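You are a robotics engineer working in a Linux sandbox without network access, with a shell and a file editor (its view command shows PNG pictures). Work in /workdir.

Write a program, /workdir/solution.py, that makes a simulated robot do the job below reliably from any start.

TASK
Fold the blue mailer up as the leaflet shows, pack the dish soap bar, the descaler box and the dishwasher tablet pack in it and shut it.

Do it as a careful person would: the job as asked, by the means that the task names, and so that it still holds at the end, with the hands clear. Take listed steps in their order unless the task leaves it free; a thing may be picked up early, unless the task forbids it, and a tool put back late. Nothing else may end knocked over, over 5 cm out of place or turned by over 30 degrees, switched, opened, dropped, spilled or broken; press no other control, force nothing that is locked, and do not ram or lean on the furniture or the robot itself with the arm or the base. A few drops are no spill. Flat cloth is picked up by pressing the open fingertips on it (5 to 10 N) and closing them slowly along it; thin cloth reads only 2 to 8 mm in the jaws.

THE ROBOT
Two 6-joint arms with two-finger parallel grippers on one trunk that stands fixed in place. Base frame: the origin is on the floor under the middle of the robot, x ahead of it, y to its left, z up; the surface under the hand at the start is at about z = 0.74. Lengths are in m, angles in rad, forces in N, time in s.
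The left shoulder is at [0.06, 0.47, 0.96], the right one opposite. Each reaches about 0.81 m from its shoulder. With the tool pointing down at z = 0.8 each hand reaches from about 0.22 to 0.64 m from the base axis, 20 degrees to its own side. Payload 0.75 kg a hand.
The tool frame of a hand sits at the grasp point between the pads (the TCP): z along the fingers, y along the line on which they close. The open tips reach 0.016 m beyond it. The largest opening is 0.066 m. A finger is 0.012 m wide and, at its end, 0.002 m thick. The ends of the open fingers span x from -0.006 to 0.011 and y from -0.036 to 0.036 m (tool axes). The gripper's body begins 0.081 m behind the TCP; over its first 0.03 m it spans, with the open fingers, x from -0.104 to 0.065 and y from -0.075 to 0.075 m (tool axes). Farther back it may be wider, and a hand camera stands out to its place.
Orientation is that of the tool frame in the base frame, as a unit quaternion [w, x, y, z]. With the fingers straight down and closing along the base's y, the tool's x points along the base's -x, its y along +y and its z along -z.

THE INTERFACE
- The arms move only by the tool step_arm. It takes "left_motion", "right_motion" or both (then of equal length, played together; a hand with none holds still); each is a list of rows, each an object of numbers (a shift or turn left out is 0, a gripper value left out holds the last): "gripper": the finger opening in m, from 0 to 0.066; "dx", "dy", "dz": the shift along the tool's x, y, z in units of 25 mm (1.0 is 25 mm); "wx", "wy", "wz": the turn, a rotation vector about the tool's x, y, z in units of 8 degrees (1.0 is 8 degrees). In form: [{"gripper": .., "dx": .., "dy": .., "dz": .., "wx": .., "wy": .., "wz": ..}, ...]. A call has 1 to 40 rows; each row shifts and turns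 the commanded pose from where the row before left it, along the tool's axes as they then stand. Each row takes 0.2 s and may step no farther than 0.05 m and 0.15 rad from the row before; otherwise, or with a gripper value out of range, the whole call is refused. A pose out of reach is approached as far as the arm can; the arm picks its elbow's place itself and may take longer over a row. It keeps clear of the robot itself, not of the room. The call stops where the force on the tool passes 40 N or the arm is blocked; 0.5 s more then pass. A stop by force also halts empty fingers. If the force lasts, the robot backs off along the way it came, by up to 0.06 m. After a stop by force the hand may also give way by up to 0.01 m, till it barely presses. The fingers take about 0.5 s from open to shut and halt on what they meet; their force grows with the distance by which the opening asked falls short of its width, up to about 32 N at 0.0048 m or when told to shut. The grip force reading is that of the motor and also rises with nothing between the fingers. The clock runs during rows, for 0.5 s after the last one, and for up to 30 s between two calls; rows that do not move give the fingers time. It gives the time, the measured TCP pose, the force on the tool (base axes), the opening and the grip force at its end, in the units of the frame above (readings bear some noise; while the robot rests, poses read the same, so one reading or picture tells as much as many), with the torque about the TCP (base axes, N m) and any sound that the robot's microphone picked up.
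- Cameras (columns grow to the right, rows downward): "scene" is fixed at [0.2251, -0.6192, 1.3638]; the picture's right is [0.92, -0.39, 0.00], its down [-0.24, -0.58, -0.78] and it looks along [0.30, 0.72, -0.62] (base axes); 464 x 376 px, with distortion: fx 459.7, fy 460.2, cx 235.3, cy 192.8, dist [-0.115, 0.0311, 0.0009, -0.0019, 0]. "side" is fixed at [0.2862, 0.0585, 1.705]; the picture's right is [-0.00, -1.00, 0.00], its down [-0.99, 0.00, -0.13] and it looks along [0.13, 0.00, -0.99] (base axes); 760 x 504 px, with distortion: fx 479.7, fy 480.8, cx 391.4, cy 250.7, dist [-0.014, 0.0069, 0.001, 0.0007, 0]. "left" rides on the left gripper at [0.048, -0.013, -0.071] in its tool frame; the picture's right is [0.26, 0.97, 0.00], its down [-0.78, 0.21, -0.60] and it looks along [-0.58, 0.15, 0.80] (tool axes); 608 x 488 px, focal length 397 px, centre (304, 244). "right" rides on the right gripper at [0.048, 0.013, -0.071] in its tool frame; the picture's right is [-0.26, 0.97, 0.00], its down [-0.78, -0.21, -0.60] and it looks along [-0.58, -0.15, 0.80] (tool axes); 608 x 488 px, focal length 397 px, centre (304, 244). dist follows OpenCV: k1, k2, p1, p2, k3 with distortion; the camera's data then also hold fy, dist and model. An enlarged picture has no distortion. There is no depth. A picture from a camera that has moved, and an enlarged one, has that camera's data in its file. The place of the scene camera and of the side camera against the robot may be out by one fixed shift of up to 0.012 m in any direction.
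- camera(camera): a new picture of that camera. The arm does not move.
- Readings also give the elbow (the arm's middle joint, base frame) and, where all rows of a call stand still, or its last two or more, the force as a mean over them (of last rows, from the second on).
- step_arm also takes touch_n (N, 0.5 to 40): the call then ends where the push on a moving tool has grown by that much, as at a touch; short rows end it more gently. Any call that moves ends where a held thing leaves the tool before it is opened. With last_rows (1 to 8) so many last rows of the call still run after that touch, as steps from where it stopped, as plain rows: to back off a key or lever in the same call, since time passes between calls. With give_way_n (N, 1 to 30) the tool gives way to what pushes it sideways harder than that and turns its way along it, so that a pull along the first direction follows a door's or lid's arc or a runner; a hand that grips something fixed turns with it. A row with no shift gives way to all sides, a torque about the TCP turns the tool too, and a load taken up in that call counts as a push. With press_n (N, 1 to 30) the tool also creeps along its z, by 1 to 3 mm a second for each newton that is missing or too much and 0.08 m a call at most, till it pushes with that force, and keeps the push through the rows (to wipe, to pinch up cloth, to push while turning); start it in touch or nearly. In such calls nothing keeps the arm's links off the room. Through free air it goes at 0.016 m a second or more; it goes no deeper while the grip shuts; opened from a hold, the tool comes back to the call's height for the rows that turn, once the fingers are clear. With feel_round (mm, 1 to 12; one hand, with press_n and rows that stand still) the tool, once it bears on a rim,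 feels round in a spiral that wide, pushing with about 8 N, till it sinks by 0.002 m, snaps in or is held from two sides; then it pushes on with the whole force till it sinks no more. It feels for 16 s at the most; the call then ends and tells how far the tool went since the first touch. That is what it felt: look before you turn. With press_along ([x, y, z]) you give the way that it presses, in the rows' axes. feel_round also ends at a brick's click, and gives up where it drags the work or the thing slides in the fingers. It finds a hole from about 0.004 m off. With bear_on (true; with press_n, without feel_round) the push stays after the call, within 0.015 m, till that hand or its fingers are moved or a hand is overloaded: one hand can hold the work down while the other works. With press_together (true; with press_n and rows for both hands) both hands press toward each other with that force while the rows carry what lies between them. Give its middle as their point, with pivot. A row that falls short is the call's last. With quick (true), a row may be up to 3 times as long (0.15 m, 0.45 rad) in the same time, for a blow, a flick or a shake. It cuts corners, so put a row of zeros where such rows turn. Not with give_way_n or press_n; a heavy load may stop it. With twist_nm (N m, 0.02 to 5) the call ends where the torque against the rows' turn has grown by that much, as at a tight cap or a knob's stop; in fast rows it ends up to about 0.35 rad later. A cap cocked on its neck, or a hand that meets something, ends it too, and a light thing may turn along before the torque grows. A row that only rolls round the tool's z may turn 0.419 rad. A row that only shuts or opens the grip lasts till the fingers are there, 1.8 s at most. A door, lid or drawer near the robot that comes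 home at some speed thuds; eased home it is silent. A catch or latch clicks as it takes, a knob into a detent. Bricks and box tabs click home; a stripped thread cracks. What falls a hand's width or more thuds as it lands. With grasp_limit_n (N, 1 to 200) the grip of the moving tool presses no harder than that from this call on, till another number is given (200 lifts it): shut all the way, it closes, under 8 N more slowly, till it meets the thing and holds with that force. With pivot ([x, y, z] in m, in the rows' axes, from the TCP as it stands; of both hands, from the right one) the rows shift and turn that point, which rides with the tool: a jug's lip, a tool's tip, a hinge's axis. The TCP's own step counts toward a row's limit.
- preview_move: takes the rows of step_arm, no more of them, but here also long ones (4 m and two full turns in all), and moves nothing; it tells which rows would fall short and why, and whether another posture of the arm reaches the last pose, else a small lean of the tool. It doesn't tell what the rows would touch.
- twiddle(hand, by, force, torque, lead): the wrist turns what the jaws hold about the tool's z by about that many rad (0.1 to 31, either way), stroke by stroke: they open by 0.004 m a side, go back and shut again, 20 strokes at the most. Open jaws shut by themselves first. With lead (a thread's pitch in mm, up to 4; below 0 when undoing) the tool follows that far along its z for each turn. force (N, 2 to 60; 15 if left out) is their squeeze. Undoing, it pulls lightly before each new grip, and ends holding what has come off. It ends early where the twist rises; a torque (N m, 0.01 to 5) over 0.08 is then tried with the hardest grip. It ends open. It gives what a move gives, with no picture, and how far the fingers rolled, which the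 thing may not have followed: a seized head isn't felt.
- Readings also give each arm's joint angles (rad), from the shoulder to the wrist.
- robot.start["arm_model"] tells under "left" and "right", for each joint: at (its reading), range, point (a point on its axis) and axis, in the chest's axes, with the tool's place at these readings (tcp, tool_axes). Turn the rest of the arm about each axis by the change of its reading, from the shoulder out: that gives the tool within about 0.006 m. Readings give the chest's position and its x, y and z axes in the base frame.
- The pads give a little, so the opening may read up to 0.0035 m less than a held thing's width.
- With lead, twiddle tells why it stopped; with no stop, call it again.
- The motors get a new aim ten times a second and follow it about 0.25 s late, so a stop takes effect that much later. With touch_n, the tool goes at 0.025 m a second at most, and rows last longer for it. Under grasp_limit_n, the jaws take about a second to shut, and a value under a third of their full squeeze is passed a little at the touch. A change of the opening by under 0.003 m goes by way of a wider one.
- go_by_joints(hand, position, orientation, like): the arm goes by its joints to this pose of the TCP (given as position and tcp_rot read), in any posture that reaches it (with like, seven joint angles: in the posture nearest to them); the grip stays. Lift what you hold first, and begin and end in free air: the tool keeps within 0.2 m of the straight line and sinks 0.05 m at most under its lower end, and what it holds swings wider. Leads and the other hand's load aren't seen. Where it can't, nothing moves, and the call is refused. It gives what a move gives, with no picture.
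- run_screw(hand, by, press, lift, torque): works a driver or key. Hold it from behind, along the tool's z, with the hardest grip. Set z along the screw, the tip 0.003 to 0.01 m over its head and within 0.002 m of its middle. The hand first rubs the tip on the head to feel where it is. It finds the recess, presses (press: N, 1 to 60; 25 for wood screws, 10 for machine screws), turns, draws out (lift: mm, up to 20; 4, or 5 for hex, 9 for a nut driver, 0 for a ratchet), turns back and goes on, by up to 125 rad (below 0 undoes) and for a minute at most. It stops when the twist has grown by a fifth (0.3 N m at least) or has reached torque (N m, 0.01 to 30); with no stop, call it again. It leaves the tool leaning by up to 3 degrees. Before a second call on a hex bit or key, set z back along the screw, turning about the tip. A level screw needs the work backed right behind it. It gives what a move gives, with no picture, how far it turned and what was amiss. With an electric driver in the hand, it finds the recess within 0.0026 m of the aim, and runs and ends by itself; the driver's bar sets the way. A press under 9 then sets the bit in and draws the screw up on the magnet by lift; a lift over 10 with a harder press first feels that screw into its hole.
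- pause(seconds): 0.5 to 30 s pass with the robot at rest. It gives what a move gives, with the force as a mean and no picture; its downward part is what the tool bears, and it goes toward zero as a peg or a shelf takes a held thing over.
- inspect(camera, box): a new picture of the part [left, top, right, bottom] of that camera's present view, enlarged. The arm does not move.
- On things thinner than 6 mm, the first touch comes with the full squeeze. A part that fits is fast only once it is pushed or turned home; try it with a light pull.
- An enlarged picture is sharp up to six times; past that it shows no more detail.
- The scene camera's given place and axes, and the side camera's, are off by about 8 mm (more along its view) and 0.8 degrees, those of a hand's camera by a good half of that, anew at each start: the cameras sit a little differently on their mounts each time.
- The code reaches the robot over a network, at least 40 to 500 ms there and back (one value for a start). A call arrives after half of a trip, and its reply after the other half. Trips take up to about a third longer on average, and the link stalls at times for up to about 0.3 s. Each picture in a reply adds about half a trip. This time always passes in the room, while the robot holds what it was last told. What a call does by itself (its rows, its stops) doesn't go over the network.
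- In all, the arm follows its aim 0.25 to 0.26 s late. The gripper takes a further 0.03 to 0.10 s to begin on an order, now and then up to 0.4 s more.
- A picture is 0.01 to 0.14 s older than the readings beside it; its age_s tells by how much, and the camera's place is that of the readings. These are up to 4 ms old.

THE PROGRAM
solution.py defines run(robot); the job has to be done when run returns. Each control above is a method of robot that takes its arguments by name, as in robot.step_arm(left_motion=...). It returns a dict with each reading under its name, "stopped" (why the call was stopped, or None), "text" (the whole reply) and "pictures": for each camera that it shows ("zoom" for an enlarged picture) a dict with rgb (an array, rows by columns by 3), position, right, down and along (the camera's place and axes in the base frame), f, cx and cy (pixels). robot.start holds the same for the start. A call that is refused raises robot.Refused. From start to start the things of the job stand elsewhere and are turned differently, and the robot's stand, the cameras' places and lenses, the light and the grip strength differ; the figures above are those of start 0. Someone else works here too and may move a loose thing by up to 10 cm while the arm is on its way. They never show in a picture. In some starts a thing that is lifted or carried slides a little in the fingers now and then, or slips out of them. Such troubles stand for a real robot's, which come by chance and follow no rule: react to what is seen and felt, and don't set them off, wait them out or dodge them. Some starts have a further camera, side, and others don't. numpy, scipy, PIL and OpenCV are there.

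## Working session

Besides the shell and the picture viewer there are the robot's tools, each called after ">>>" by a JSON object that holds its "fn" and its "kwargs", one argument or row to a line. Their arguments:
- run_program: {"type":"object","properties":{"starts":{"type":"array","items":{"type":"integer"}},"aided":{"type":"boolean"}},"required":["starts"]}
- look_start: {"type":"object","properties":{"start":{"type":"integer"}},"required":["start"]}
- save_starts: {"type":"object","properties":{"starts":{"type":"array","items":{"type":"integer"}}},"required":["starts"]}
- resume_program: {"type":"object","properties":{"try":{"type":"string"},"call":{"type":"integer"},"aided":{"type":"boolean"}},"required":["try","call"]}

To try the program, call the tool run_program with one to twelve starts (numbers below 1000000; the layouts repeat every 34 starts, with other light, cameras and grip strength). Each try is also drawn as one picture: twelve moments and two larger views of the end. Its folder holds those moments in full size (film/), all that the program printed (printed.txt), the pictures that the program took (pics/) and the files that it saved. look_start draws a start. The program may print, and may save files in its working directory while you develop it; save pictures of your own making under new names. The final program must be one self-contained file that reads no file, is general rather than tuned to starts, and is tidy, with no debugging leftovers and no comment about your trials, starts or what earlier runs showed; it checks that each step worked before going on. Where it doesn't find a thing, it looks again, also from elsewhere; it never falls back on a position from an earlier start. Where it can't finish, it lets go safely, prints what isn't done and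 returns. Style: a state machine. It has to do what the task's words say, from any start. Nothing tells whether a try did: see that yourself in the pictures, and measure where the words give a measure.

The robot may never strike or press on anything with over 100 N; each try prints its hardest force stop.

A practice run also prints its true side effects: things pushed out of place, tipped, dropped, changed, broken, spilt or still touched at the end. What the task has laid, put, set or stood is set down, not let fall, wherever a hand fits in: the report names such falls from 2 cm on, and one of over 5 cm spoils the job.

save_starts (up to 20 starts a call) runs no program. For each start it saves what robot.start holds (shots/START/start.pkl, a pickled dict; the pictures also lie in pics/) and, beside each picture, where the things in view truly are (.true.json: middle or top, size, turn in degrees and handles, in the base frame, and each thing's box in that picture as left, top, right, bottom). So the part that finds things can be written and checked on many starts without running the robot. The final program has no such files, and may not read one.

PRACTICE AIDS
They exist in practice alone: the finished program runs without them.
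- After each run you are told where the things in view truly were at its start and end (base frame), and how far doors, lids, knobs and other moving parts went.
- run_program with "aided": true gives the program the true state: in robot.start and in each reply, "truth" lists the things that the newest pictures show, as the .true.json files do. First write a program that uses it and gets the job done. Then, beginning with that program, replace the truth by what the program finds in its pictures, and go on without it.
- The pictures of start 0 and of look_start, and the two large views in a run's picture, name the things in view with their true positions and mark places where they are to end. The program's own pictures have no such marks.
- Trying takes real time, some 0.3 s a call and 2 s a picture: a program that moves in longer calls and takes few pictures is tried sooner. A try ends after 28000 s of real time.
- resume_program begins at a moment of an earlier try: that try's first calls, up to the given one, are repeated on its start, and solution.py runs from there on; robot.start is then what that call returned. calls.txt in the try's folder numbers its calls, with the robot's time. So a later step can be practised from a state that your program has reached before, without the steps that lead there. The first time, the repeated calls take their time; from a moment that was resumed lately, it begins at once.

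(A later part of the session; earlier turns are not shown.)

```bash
            frame = item.search([view] + [self.body.fixed_view(name) for name in self.body.fixed], self.room, item.frame[:2, 3], (130, 130))
        if frame is None:
            self.find_again(item)
            return False
        still, item.frame = is_near(frame, item.frame, 10, 12), frame
        return still

    def draw_in(self, item):
        """Press on a thing that lies out of reach and draw it nearer."""
        side = min(SIDES, key=lambda side: np.linalg.norm(item.frame[:2, 3] - self.arms[side].points[0, :2]))
        toward = unit((self.arms[side].points[0] - item.frame[:3, 3]) * [1, 1, 0])

        def touching(frame):
            direction = -sin(32) * toward - cos(32) * Z
            return fingertips(frame[:3, 3] + (item.size[2] + 1) * Z, direction, -toward)

        self.travel(side, shift(*40 * toward + 90 * Z) @ touching(item.frame), OPEN)
        if self.sight_item(side, item):
            goal = self.free_place(side, item)
            self.travel(side, shift(z=30) @ touching(item.frame), 24)
            self.body.move({side: [touching(item.frame)]}, 6, loads={side: -5 * Z})
            self.body.move({side: [touching(goal)]}, 10)
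            self.withdraw(side, 24)
            item.frame = pose(item.frame[:3, :3], goal[:3, 3])

    def pick_up(self, item):
        for _ in range(7):
            ways = self.grasps(item, item.frame)
            if not ways:
                self.draw_in(item)
                continue
            side, item.frame = ways[0]
            arm = self.arms[side]
            self.travel(side, over_item(item.frame, 100), OPEN)
            if not self.sight_item(side, item):
                continue
            self.body.move({side: [over_item(item.frame, 28)]})
            self.body.settle(side)
            self.body.move({side: [over_item(item.frame)]}, 10)
            self.body.move({side: [arm.aim]}, grips={side: 0})
            if -4 < arm.opening - item.size[1] < 2.5:
                arm.grip, self.holds[side] = item.size[1], item
                arm.held, item.frame = item.points(inverse(over_item(np.eye(4)))), item.frame
                self.body.move({side: [shift(z=35) @ arm.aim]})
                return side
            self.withdraw(side, OPEN)
        raise Trouble(f"the {item.name} could not be picked up")

    def set_down(self, side, item, frame, height):
        arm = self.arms[side]
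        self.carry(side, item, over_item(frame, height))
        self.body.settle(side)
        self.body.move({side: [shift(z=2) @ over_item(frame)]}, 10)
        self.body.move({side: [arm.aim] * 2}, grips={side: item.size[1] + 7})
        arm.held, self.holds[side], item.frame = arm.held[:0], None, frame
        self.body.move({side: [over_item(frame, height + 30)]})

    def carry(self, side, item, target):
        arm, item.frame = self.arms[side], None
        self.body.play({side: self.route(side, target, arm.grip)})
        arm.learn()

    def pack(self, index):
        item = self.items[index]
        for side in SIDES:
            self.release(side)
            self.travel(side, self.rest_pose(side), OPEN)
        self.measure(RIGHT if index == 1 else LEFT)
        side = self.pick_up(item)
        self.set_down(side, item, self.mailer.frame @ shift(*item.berth), 70)
        self.body.hand_view(side)
        item.packed = True
        return True

    # ------------------------------------------------------------ the lid

    def hold_tuck(self, side):
        if self.holds[side] != "tuck flap":
            self.release(-side)
            self.measure(side)
            T = on_tuck(side, back=np.clip(self.mailer.angles["back"] + 0.6 * self.mailer.angles["lid"] + 2, 84, 90))
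            self.pinch(side, "tuck flap", T, shift(*-100 * T[:3, 2]), 0)
            self.go(side, [on_tuck(side)], load=-7 * Z)
            self.expect({"back": 88, "lid": 1}, 5)
            self.measure(-side)

    def fold_wing(self, side):
        name = SIDES[side] + " wing"
        self.hold_tuck(-side)
        self.reach(side, shift(20, 60 * side) @ behind_wing(side, -20), 0)
        self.go(side, [behind_wing(side, -20)])
        self.expect({name: 99}, 50)
        self.go(side, [behind_wing(side, a) for a in np.linspace(-5, 170, 13)])
        self.body.pause(3)
        self.go(side, [behind_wing(side, a) for a in np.linspace(155, 70, 7)] + [shift(y=80 * side) @ behind_wing(side, 70)])
        return self.measure(side)[name] > 88

    def shut(self):
        """Fold the tuck flap, lead it in behind the front wall and press the lid down."""
        self.hold_tuck(LEFT)
        self.expect({"tuck": 82}, 10)
        self.go(LEFT, [on_tuck(LEFT, a) for a in np.linspace(8, 82, 10)])
        self.measure(RIGHT)
        self.reach(RIGHT, astride(58, 172, OPEN, y=-120, lean=30), OPEN)
        self.go(RIGHT, [astride(58, 172, OPEN), astride(58, 159, OPEN)])
        self.holds[RIGHT] = "lid"
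        self.go(LEFT, [self.aim(LEFT)] * 2, grip=16, load=0 * Z)
        self.holds[LEFT] = None
        self.go(LEFT, [self.aim(LEFT) @ shift(z=-110)])
        self.measure(LEFT)
        self.press(LEFT, "rim", shift(y=-5 * cos(58)) @ pressing(LEFT, -13, 80, 66, 58), 14, 40)
        self.expect({"lid": 91, "tuck": 88, "back": 89}, 50)
        self.go(RIGHT, [astride(58, 146, OPEN), astride(55, 137, 58)], grip=58, gradual=True, pace=5, load=-3 * Z)
        self.go(RIGHT, [astride_tuck(14, 108, 42, 12, 84)], grip=43, gradual=True, pace=4)
        for stage in ((30, 107, 41, 22), (45, 107, 39, 28), (57, 107, 36, 31), (69, 104, 32, 33)):
            self.go(RIGHT, [astride_tuck(*stage)], pace=5)
        self.go(RIGHT, [on_lid(75, 85, 47, 10, 56)], grip=47)
        self.go(RIGHT, [on_lid(75, 85, radius=56)], grip=OPEN, gradual=True, pace=3)
        self.go(RIGHT, [on_lid(*angles) for angles in ((79, 86), (83, 87), (87, 88), (89, 89), (90, 90))], load=-12 * Z)
        self.body.pause(3)
        self.go(RIGHT, [shift(z=2) @ on_lid(90, 90)], load=0 * Z)
        self.go(RIGHT, [shift(z=25) @ on_lid(90, 90)], pace=5)
        for side in (RIGHT, LEFT):
            self.release(side)
            self.travel(side, self.rest_pose(side), OPEN)
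        angles = self.measure(RIGHT)
        self.travel(RIGHT, self.rest_pose(RIGHT), OPEN)
        return angles["back"] + angles["lid"] > 172


def run(robot):
    Job(robot).run()
EOF
cat >> dev/final/10_geometry.py <<'EOF'
EOF
python3 - <<'EOF'
p='/workdir/dev/final/10_geometry.py'; s=open(p).read()
s=s.replace('''def displaced(T, step):''','''def is_near(A, B, mm, degrees):
    step = difference(A, B)
    return np.linalg.norm(step[:3]) < mm and np.linalg.norm(step[3:]) < np.radians(degrees)


def displaced(T, step):''')
open(p,'w').write(s)
EOF
cat tools/dry.py | head -60
```

```text
import sys,pickle,numpy as np,io,contextlib,os
os.chdir('/workdir/tmp')
exec(open('/workdir/solution.py').read()); exec(open('/workdir/dev/shape.py').read()); from scipy.spatial import cKDTree
TR={h:[] for h in HANDS}; ARMS={}; _o=Arm.order
def order(s,q): TR[s.hand].append(q); ARMS[s.hand]=s; return _o(s,q)
Arm.order=order
exec(open('/workdir/tools/geo.py').read()); BB=[]; _i=X.__init__
def _init(s,r): _i(s,r); BB.append(s)
X.__init__=_init
class Mock:
    class Refused(Exception): pass
    def __init__(s,n):
        s.start=pickle.load(open(f'/workdir/shots/{n}/start.pkl','rb')); s.r=dict(s.start); s.K={h:Kin(s.start,h) for h in HANDS}
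        s.T={h:read_pose(s.r,h) for h in HANDS}; s.t=0; s.n=0; s.last=None
    def step_arm(s,**kw):
        s.n+=1; s.t+=0.6+0.2*max(len(v) for k,v in kw.items() if k.endswith('motion'))
        tr={h:[s.T[h]] for h in HANDS}
        for h in HANDS:
            for row in kw.get(h+'_motion',[]):
                d=np.array([row.get(k,0) for k in ('dx','dy','dz')])*0.025; w=np.array([row.get(k,0) for k in ('wx','wy','wz')])*np.radians(8)
                assert np.linalg.norm(d)<=0.05 and np.linalg.norm(w)<=0.15,(s.n,h,d,w)
                q=TR[h].pop(0); s.T[h]=ARMS[h].at(q); T=s.K[h].fk(q)
                if abs(q[4])<0.2: print('  near singular',s.n,h,np.degrees(q).round(),file=sys.stderr)
                tr[h].append(s.T[h])
                if 'gripper' in row: s.r[h+'_opening']=row['gripper']
                x,y,z,w=Rot.from_matrix(T[:3,:3]).as_quat(); s.r[h+'_position']=T[:3,3].copy(); s.r[h+'_tcp_rot']=[w,x,y,z]; s.r[h+'_joint angles']=np.insert(q,2,0)
        gap=9;plate=9;low=9
        for i in range(1,max(map(len,tr.values()))):
            P=[apply(tr[h][min(i,len(tr[h])-1)],hand_points(h,s.r[h+'_opening'])) for h in HANDS]; A=np.vstack(P)
            gap=min(gap,cKDTree(P[0]).query(P[1],distance_upper_bound=0.05)[0].min()); plate=min(plate,np.maximum(A[:,0]-0.175,A[:,2]-0.83).min()); low=min(low,A[:,2].min()-0.74)
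        b=BB[0]; near={}
        if getattr(b,'avoid',None):
            for h in HANDS:
                for T in tr[h][1:]:
                    for n,g in panel_gap(apply(T,hand_points(h,s.r[h+'_opening'])),b.W@getattr(b,'extra',np.eye(4)),b.ang,b.avoid).items():
                        if g<9: near[h[0]+':'+n]=min(near.get(h[0]+':'+n,99),round(g))
        if near or gap<0.015 or plate<0.012 or low<-0.003:
            import traceback; print('  call',s.n,[f.name+':%d'%f.lineno for f in traceback.extract_stack()[2:4]],'gap %.0f plate %.0f low %.0f'%(gap*1e3,plate*1e3,low*1e3),near,file=sys.stderr)
        return dict(s.r)
    def go_by_joints(s,hand,position,orientation,like=None): return s.step_arm(**{hand+'_motion':[{}]})
    def pause(s,seconds): s.t+=seconds; return dict(s.r)
    def camera(s,camera): return {'pictures':s.start['pictures']}
    def inspect(s,camera,box): return {'pictures':{'zoom':s.start['pictures'][camera]}}
m=Mock(int(sys.argv[1]) if len(sys.argv)>1 else 22); DRY=True
if globals().get('STATE'):
    for h,a in pickle.loads(STATE)[2].items():
        m.T[h]=m.K[h].fk(a['qd']+a['off']); T=m.K[h].fk(a['qd']); x,y,z,w=Rot.from_matrix(T[:3,:3]).as_quat()
        m.r.update({h+'_opening':a['opening'],h+'_position':T[:3,3],h+'_tcp_rot':[w,x,y,z],h+'_joint angles':np.insert(a['qd'],2,0)})
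o=io.StringIO()
with contextlib.redirect_stdout(o): run(m)
print(*[l for l in o.getvalue().split('\n') if l.startswith('ERR')])
print('dry ok',m.n,'calls',round(m.t),'s')
```

```bash
cd /workdir; ls; ls dev dev/final tools tmp | head -150; wc -l dev/final/*.py
```

```text
dev
pics
runs
shots
solution.py
start0
tmp
tools
dev:
arm.py
base.py
e1.py
e10.py
e11.py
e12.py
e13.py
e14.py
e15.py
e16.py
e17.py
e18.py
e19.py
e2.py
e20.py
e21.py
e22.py
e23.py
e24.py
e25.py
e26.py
e27.py
e28.py
e29.py
e3.py
e30.py
e31.py
e32.py
e4.py
e5.py
e6.py
e7.py
e8.py
e9.py
final
harness.py
kin.py
model.py
none.py
second.py
shape.py
x.py

dev/final:
10_geometry.py
20_arm.py
30_mailer.py
40_view.py
50_calibration.py
55_items.py
60_room.py
70_body.py
75_poses.py
80_worker.py
90_job.py

tmp:
a.png
a1.py
a10.py
a2.py
a3.py
a4.py
a5.py
a6.py
a7.py
a8.py
a9.py
all.py
an8.py
b.png
b1.py
b2.py
b3.py
b4.py
col.pkl
id.pkl
lin.pkl
log.pkl
marks.pkl
ov0.png
ov1.png
ov2.png
rect.pkl
sight.pkl
survey.pkl
t.py
true_pose.pkl

tools:
build.py
des.py
dry.py
env.sh
ev.py
fl.py
geo.py
lg.py
lib.py
mk.py
mont.py
ov.py
plot.py
pr.sh
show.py
  123 dev/final/10_geometry.py
  184 dev/final/20_arm.py
  122 dev/final/30_mailer.py
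  144 dev/final/40_view.py
   81 dev/final/50_calibration.py
   61 dev/final/55_items.py
   60 dev/final/60_room.py
  105 dev/final/70_body.py
  103 dev/final/75_poses.py
  164 dev/final/80_worker.py
  512 dev/final/90_job.py
 1659 total
```

```bash
cd /workdir/dev/final; cat 10_geometry.py 20_arm.py 30_mailer.py
```

```text
"""Fold the blue mailer, pack the soap, the descaler and the tablet pack in it, and shut it.

Lengths are in mm, with z counted from the table top. Angles are in degrees, joint angles in radians.
The mailer's frame lies under the middle of its base, with x toward the lid and y to the left.
A side is +1 (left) or -1 (right); an end is +1 (back) or -1 (front).
"""
import itertools

import cv2
import numpy as np
from scipy import ndimage
from scipy.spatial import cKDTree
from scipy.spatial.transform import Rotation

LEFT, RIGHT = 1, -1
BACK, FRONT = 1, -1
SIDES = {LEFT: "left", RIGHT: "right"}
ENDS = {BACK: "back", FRONT: "front"}
X, Y, Z = np.eye(3)
TABLE_TOP = np.array([0, 0, 0.74])


class Trouble(Exception):
    """A step could not be done as planned."""


# ---------------------------------------------------------------- geometry

def sin(degrees):
    return np.sin(np.radians(degrees))


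def cos(degrees):
    return np.cos(np.radians(degrees))


def unit(v):
    return np.asarray(v, float) / np.linalg.norm(v)


def in_mm(point):
    return (np.asarray(point, float) - TABLE_TOP) * 1000


def rotation(vector):
    return cv2.Rodrigues(np.asarray(vector, float))[0]


def rotation_vector(matrix):
    return Rotation.from_matrix(matrix).as_rotvec()


def pose(axes, origin):
    T = np.eye(4)
    T[:3, :3], T[:3, 3] = axes, origin
    return T


def shift(x=0, y=0, z=0):
    return pose(np.eye(3), [x, y, z])


def turn(axis, degrees, about=(0, 0, 0)):
    axes = rotation(np.radians(degrees) * np.asarray(axis))
    return pose(axes, about - axes @ about)


def on_table(x, y, yaw=0):
    return shift(x, y) @ turn(Z, yaw)


def place_of(T):
    """x, y and yaw of a pose."""
    return np.array([T[0, 3], T[1, 3], np.degrees(np.arctan2(T[1, 0], T[0, 0]))])


def inverse(T):
    return pose(T[:3, :3].T, -T[:3, :3].T @ T[:3, 3])


def apply(T, points):
    return np.asarray(points) @ T[:3, :3].T + T[:3, 3]


def axes_from(z, x):
    z = unit(z)
    x = unit(x - z * np.dot(x, z))
    return np.stack([x, np.cross(z, x), z], 1)


def difference(A, B):
    """The shift and the rotation vector that lead from A to B, in the common frame."""
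    return np.r_[B[:3, 3] - A[:3, 3], rotation_vector(B[:3, :3] @ A[:3, :3].T)]


def is_near(A, B, mm, degrees):
    step = difference(A, B)
    return np.linalg.norm(step[:3]) < mm and np.linalg.norm(step[3:]) < np.radians(degrees)


def displaced(T, step):
    return pose(rotation(step[3:]) @ T[:3, :3], T[:3, 3] + step[:3])


def line(A, B, pace, swing=0.1):
    """Poses from A (left out) to B, no more than pace mm and swing rad apart."""
    step = difference(A, B)
    n = int(np.ceil(max(np.linalg.norm(step[:3]) / pace, np.linalg.norm(step[3:]) / swing, 1)))
    return [displaced(A, step * (i + 1) / n) for i in range(n)]


def grid(*axes):
    return np.stack(np.meshgrid(*axes, indexing="ij"), -1).astype(float)


def block(x, y, z, spacing=10):
    """Points on the surface of a box."""
    points = grid(*[np.linspace(a, b, int((b - a) / spacing) + 2) for a, b in (x, y, z)])
    surface = np.ones(points.shape[:3], bool)
    surface[1:-1, 1:-1, 1:-1] = False
    return points[surface]


# ---------------------------------------------------------------- the arms

FINGERTIP = np.array([3.5, 0, 16])
OPEN = 66


def finger_points():
    points = []
    for z in np.r_[16, 12, np.arange(6, -82, -7.0)]:
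        xs = np.interp(z, [-66, -58, 16], [-29, -28, -1.5]), np.interp(z, [-81, -62, -52, -36, 16], [16, 27, 27, 17, 8.5])
        ys = np.interp(z, [-81, 16], [6, 0]), np.interp(z, [-81, -42, 16], [27, 24, 1.8])
        points += [(x, y, z) for x in np.linspace(*xs, 3) for y in ys]
    return np.array(points)


FINGER = finger_points()
GRIPPER_BODY = np.vstack([block((-25, 15), (-75, 75), (-110, -81), 14), block((15, 30), (-45, 45), (-110, -81), 20),
                          block((-104, -55), (-22, 22), (-145, -83), 16), block((-32, 28), (-30, 30), (-230, -110), 22)])


def hand_points(side, opening):
    """Points on the surface of a gripper, in its tool frame."""
    finger = FINGER + opening / 2 * Y
    camera = block((42, 65), (-12, 12), (-90, -65), 13) - side * 13 * Y
    return np.vstack([finger, finger * [1, -1, 1], GRIPPER_BODY, camera])


class Arm:
    """One arm: its kinematics, where it truly is, and the orders that make its soft joints follow an aim."""

    JOINTS = [0, 1, 3, 4, 5, 6]
    FRICTION_LAG = np.radians([0.25, 0.27, 0.24, 0.12, 0.15, 0.3])
    SAG = np.radians([0, 1.0, 0.98, 3.5, 0.7, 0])
    STIFFNESS = np.array([45, 265, 227, 12, 60, 12.0])
    PER_METRE = np.array([1e-3, 1e-3, 1e-3, 1, 1, 1])

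    def __init__(self, start, side):
        self.side, self.name = side, SIDES[side]
        model = start["arm_model"][self.name]
        chest = pose(np.array(start["chest axes"], float).T, in_mm(start["chest position"]))
        self.rest, self.limits, points, axes = (np.array(model[key], float)[self.JOINTS]
                                                for key in ("at", "range", "point", "axis"))
        self.points = apply(chest, 1000 * points)
        self.axes = np.array([unit(chest[:3, :3] @ axis) for axis in axes])
        self.tool = pose(Rotation.from_matrix(chest[:3, :3] @ np.array(model["tool_axes"]).T).as_matrix(),
                         apply(chest, 1000 * np.array(model["tcp"])))
        self.cross = np.array([np.cross(np.eye(3), axis) for axis in self.axes])
        self.offsets, self.base = np.zeros(6), np.eye(4)
        self.read(start)
        self.grip = self.opening
        self.camera = self.given_camera = inverse(self.read_pose) @ camera_pose(start["pictures"][self.name])
        self.held = np.zeros((0, 3))
        self.forget_orders()

    def read(self, reply):
        w, x, y, z = reply[self.name + "_tcp_rot"]
        self.read_pose = pose(Rotation.from_quat([x, y, z, w]).as_matrix(), in_mm(reply[self.name + "_position"]))
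        self.joints, _ = self.solve(self.read_pose, np.array(reply[self.name + "_joint angles"])[self.JOINTS])
        self.opening = 1000 * reply[self.name + "_opening"]

    def forget_orders(self):
        """Take the place where the arm is as its aim, as the robot does after a stop."""
        self.goal = self.joints.copy()
        self.drift, self.trim, self.load = np.zeros(6), np.zeros(6), np.zeros(3)
        self.order = self.order_for(self.goal)
        self.anchored = False

    def chain(self, q):
        """The tool's pose, and each joint's point and axis."""
        angle = (q - self.rest)[:, None, None]
        turns = np.eye(3) + np.sin(angle) * self.cross + (1 - np.cos(angle)) * self.cross @ self.cross
        R, p, points, axes = np.eye(3), np.zeros(3), [], []
        for joint, point, axis in zip(turns, self.points, self.axes):
            points.append(R @ point + p)
            axes.append(R @ axis)
            R, p = R @ joint, p + R @ (point - joint @ point)
        return pose(R, p) @ self.tool, np.array(points), np.array(axes)

    def solve(self, target, q):
        for _ in range(25):
            T, points, axes = self.chain(q)
            error = difference(T, target) * self.PER_METRE
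            if np.abs(error).max() < 2e-5:
                break
            J = np.hstack([np.cross(axes, T[:3, 3] - points), axes]).T * self.PER_METRE[:, None]
            step = np.linalg.solve(J.T @ J + 1e-5 * np.eye(6), J.T @ error)
            q = q + step * min(1, 0.4 / np.abs(step).max())
        return q, np.abs(error).max() < 1e-3

    def pose_at(self, q):
        return self.base @ self.chain(q + self.offsets)[0]

    @property
    def pose(self):
        return self.pose_at(self.joints)

    @property
    def aim(self):
        return self.pose_at(self.goal)

    def allows(self, q):
        return bool((q > self.limits[:, 0] + 0.03).all() and (q < self.limits[:, 1] - 0.03).all())

    def posture(self, target):
        """Joint readings that put the tool at target with the wrist bent its usual way, or None."""
        target = inverse(self.base) @ target
        if np.linalg.norm(apply(target, -200 * Z) - self.points[1]) > 615:
            return None
        for roll, spin in ((0, 0), (1.3, -2), (-1.3, 2)):
            q, found = self.solve(target, np.array([0.9, 0.4, 1.8, roll, 0.9, spin]))
            if q[4] < 0:
                q, found = self.solve(target, q + [0, 0, 0, np.pi, -2 * q[4], np.pi])
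            q = (q - self.offsets + np.pi) % (2 * np.pi) - np.pi
            if found and self.allows(q):
                return q
        return None

    def trace(self, poses):
        """Joint readings along poses that follow on from the present aim."""
        q, path = self.goal + self.offsets, []
        for T in poses:
            q, found = self.solve(inverse(self.base) @ T, q)
            if not (found and self.allows(q - self.offsets)):
                raise Trouble(f"the {self.name} arm cannot reach {np.round(T[:3, 3])}")
            path.append(q - self.offsets)
        return path

    def order_for(self, q):
        """The joint angles to ask for so that the arm rests at q, bearing its weight and pushing with its load."""
        T, points, axes = self.chain(q)
        levers = [np.cross(axes, p - points) / 1000 for p in (points[2], points[4], apply(T, [-50, 0, -120]), T[:3, 3])]
        index = np.arange(6)
        sag = self.SAG * (0.6 * levers[0][:, 2] * (index < 2) + 1.12 * levers[1][:, 2] * (index < 3) + levers[2][:, 2])
        lag = self.FRICTION_LAG + 0.41 * np.abs(sag) * (index < 3)
        return q + sag + levers[3] @ self.load / self.STIFFNESS + self.drift * lag + self.trim

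    def subdivided(self, path, pace, swing):
        """The joint path with points put in, so that the tool steps no more than pace mm and swing rad."""
        points, a = [], self.goal
        for b in path:
            n = max(1, int(np.ceil(np.abs(b - a).max() / 0.22)))
            while True:
                part = np.linspace(a, b, n + 1)
                poses = [self.pose_at(q) for q in part]
                steps = np.array([difference(A, B) for A, B in zip(poses, poses[1:])])
                excess = max(np.linalg.norm(steps[:, :3], axis=1).max() / pace,
                             np.linalg.norm(steps[:, 3:], axis=1).max() / swing)
                if excess <= 1.02:
                    break
                n = max(n + 1, int(n * excess))
            points += list(part[1:])
            a = b
        return points

    def rows(self, path, load):
        """Rows for step_arm along a joint path, over which the push changes evenly to load (N, base axes)."""
        rows, before = [], self.chain(self.order)[0]
        for q, push in zip(path, np.linspace(self.load, load, len(path) + 1)[1:]):
            self.drift = np.clip(self.drift + (q - self.goal) / 0.002, -1, 1)
            self.goal, self.load = q, push
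            change = self.order_for(q) - self.order
            size = difference(before, self.chain(self.order + change)[0])
            self.order = self.order + change / max(1, np.linalg.norm(size[:3]) / 47, np.linalg.norm(size[3:]) / 0.143)
            after = self.chain(self.order)[0]
            step = inverse(before) @ after
            values = np.r_[step[:3, 3] / 25, np.degrees(rotation_vector(step[:3, :3])) / 8]
            rows.append(dict(zip(("dx", "dy", "dz", "wx", "wy", "wz"), values.tolist())))
            before = after
        return rows

    def learn(self):
        """Take up half of the error that is left after a free move."""
        self.trim = self.trim + np.where(np.abs(self.drift) > 0.9, 0.5 * (self.goal - self.joints), 0)

    def shape(self, q, opening=None):
        """Points on the gripper, on what it holds and on the forearm."""
        T, points, axes = self.chain(q + self.offsets)
        hand = np.vstack([hand_points(self.side, self.grip if opening is None else opening), self.held])
        across = axes_from(axes[3], axes[4])
        ring = 35 * np.array([[cos(a), sin(a), 0] for a in range(0, 360, 45)]) @ across.T
        spine = points[4] - np.arange(0, 300, 30)[:, None] * across[:, 2] * np.sign(across[:, 2] @ (points[4] - points[2]))
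        return apply(self.base, np.vstack([apply(T, hand), (spine[:, None] + ring).reshape(-1, 3)]))


# ---------------------------------------------------------------- the mailer

CARD = 2.8
HALF_DEPTH, HALF_WIDTH = 45.55, 83.3
WALL, WALL_TOP, LID = 63, 6.85, 87.6
EAR_CREASE, EAR_END = 79.9, 121
WING_CREASE, TUCK_CREASE = 72.3, 196


def panel_table():
    """For each panel: its parent, its outline on the flat blank, and a point and the direction of its crease."""
    def mirrored(half):
        return half + [(x, -y) for x, y in half[::-1]]

    table = {
        "base": (None, mirrored([(-45.55, 83.3), (45.55, 83.3)]), (0, 0), (1, 0)),
        "front": ("base", mirrored([(-97, 2), (-101, 8.5), (-107.8, 11.3), (-107.8, 79.9), (-45.55, 79.9)]),
                  (-45.55, 0), (0, 1)),
        "back": ("base", mirrored([(45.55, 79.9), (108.4, 79.9)]), (45.55, 0), (0, -1)),
        "lid": ("back", mirrored([(108.4, 72.3), (196, 72.3)]), (108.4, 0), (0, -1)),
        "tuck": ("lid", mirrored([(196, 67.2), (230, 67.2), (239, 65.5), (246.3, 60.6), (251, 53.5), (252.7, 45)]),
                 (196, 0), (0, -1))}
    outer = [(-45.5, 83.3), (-46.7, 89.5), (-46.7, 146.3), (46.7, 146.3), (46.7, 89.5), (45.5, 83.3)]
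    top = [(-42.4, 146.3), (-42.3, 153.15), (42.3, 153.15), (42.4, 146.3)]
    inner = [(-42.3, 153.15), (-39.2, 213.9), (39.2, 213.9), (42.3, 153.15)]
    ear = [(49, 79.9), (49, 116.6), (53.2, 121), (90.3, 121), (104.9, 96), (106, 79.9)]
    wing = [(111.7, 72.3), (112.8, 81), (117.2, 92.8), (124.9, 104), (136.5, 116.2), (148.5, 125.6), (170.2, 125.6),
            (189.6, 72.3)]
    for k, side in SIDES.items():
        for name, parent, outline in (("outer", "base", outer), ("top", side + " outer", top),
                                      ("inner", side + " top", inner), ("back ear", "back", ear),
                                      ("front ear", "front", [(-x, y) for x, y in ear[::-1]]), ("wing", "lid", wing)):
            table[f"{side} {name}"] = (parent, [(x, k * y) for x, y in outline[::k]], (0, k * outline[0][1]), (k, 0))
    return table


PANELS = panel_table()
NAMES = list(PANELS)
OUTLINES = [np.array(outline) for _, outline, _, _ in PANELS.values()]
CREASE_POINTS = np.array([[*point, 0] for _, _, point, _ in PANELS.values()], float)
CREASE_AXES = np.array([[*axis, 0] for _, _, _, axis in PANELS.values()], float)


def hinges_above(name):
    return [] if name == "base" else [name] + hinges_above(PANELS[name][0])


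MOVED_BY = np.array([[hinge in hinges_above(name) for hinge in NAMES] for name in NAMES])


def panel_poses(angles):
    """For each panel, the transform from the flat blank to the mailer's frame."""
    poses = {"base": shift(z=CARD / 2)}
    for name, point, axis in zip(NAMES[1:], CREASE_POINTS[1:], CREASE_AXES[1:]):
        poses[name] = poses[PANELS[name][0]] @ turn(axis, angles.get(name, 0), point)
    return poses


def panel_map():
    labels = np.full((1040, 1040), 255, np.uint8)
    for index, outline in enumerate(OUTLINES):
        cv2.fillPoly(labels, [np.int32((outline[:, ::-1] * 2 + 520) * 16)], index, shift=4)
    return labels


PANEL_MAP = panel_map()


def panel_at(points):
    """Index of the panel at points of the flat blank; 255 beside it."""
    cells = np.clip(np.rint(points[..., :2] * 2 + 520), 0, 1039).astype(int)
    return PANEL_MAP[cells[..., 0], cells[..., 1]]


def edge_samples(spacing=4):
    """Points along the panels' edges: panel index, place, outward normal, and whether the edge is a cut one."""
    rows = []
    for index, outline in enumerate(OUTLINES):
        for a, b in zip(outline, np.roll(outline, -1, 0)):
            along, count = unit(b - a), max(1, int(np.linalg.norm(b - a) / spacing))
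            for point in a + (b - a) * (np.arange(count)[:, None] + 0.5) / count:
                at_tab = abs(point[0]) < 12 and abs(point[1]) > 213
                if not at_tab:
                    rows.append([index, *point, -along[1], along[0]])
    rows = np.array(rows)
    return rows[:, 0].astype(int), rows[:, 1:3], rows[:, 3:], panel_at(rows[:, 1:3] + 1.2 * rows[:, 3:]) == 255


EDGE_PANEL, EDGE_POINT, EDGE_NORMAL, EDGE_IS_CUT = edge_samples()
CARD_POINTS = np.vstack([grid(np.arange(-108, 253, 6), np.arange(-213, 214, 6), [0]).reshape(-1, 3),
                         np.c_[EDGE_POINT - 0.6 * EDGE_NORMAL, 0 * EDGE_PANEL]])
CARD_POINTS = CARD_POINTS[panel_at(CARD_POINTS) < 255]


class Mailer:
    """What is known of the mailer: its pose on the table and the angle of each crease."""

    def __init__(self, frame, angles=None):
        self.frame = frame
        self.angles = {name: 0.0 for name in NAMES[1:]} | (angles or {})

    def changed(self, frame=None, **angles):
        return Mailer(self.frame if frame is None else frame, self.angles | angles)

    def poses(self):
        return self.frame @ np.array(list(panel_poses(self.angles).values()))

    def points(self):
        T = self.poses()[panel_at(CARD_POINTS)]
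        return np.einsum("nij,nj->ni", T[:, :3, :3], CARD_POINTS) + T[:, :3, 3]

    def first_hit(self, eye, rays):
        """How many ray lengths from the eye each ray meets a face of the card; infinity if it does not."""
        poses = self.poses()
        origins = np.einsum("pji,pj->pi", poses[:, :3, :3], eye - poses[:, :3, 3])[:, None]
        directions = rays @ poses[:, :3, :3]
        slope = np.where(np.abs(directions[..., 2]) > 1e-9, directions[..., 2], 1e-9)
        reach = (np.sign(origins[..., 2]) * CARD / 2 - origins[..., 2]) / slope
        inside = panel_at(origins[..., :2] + reach[..., None] * directions[..., :2]) == np.arange(len(NAMES))[:, None]
        return np.where(inside & (reach > 0), reach, np.inf).min(0)
```

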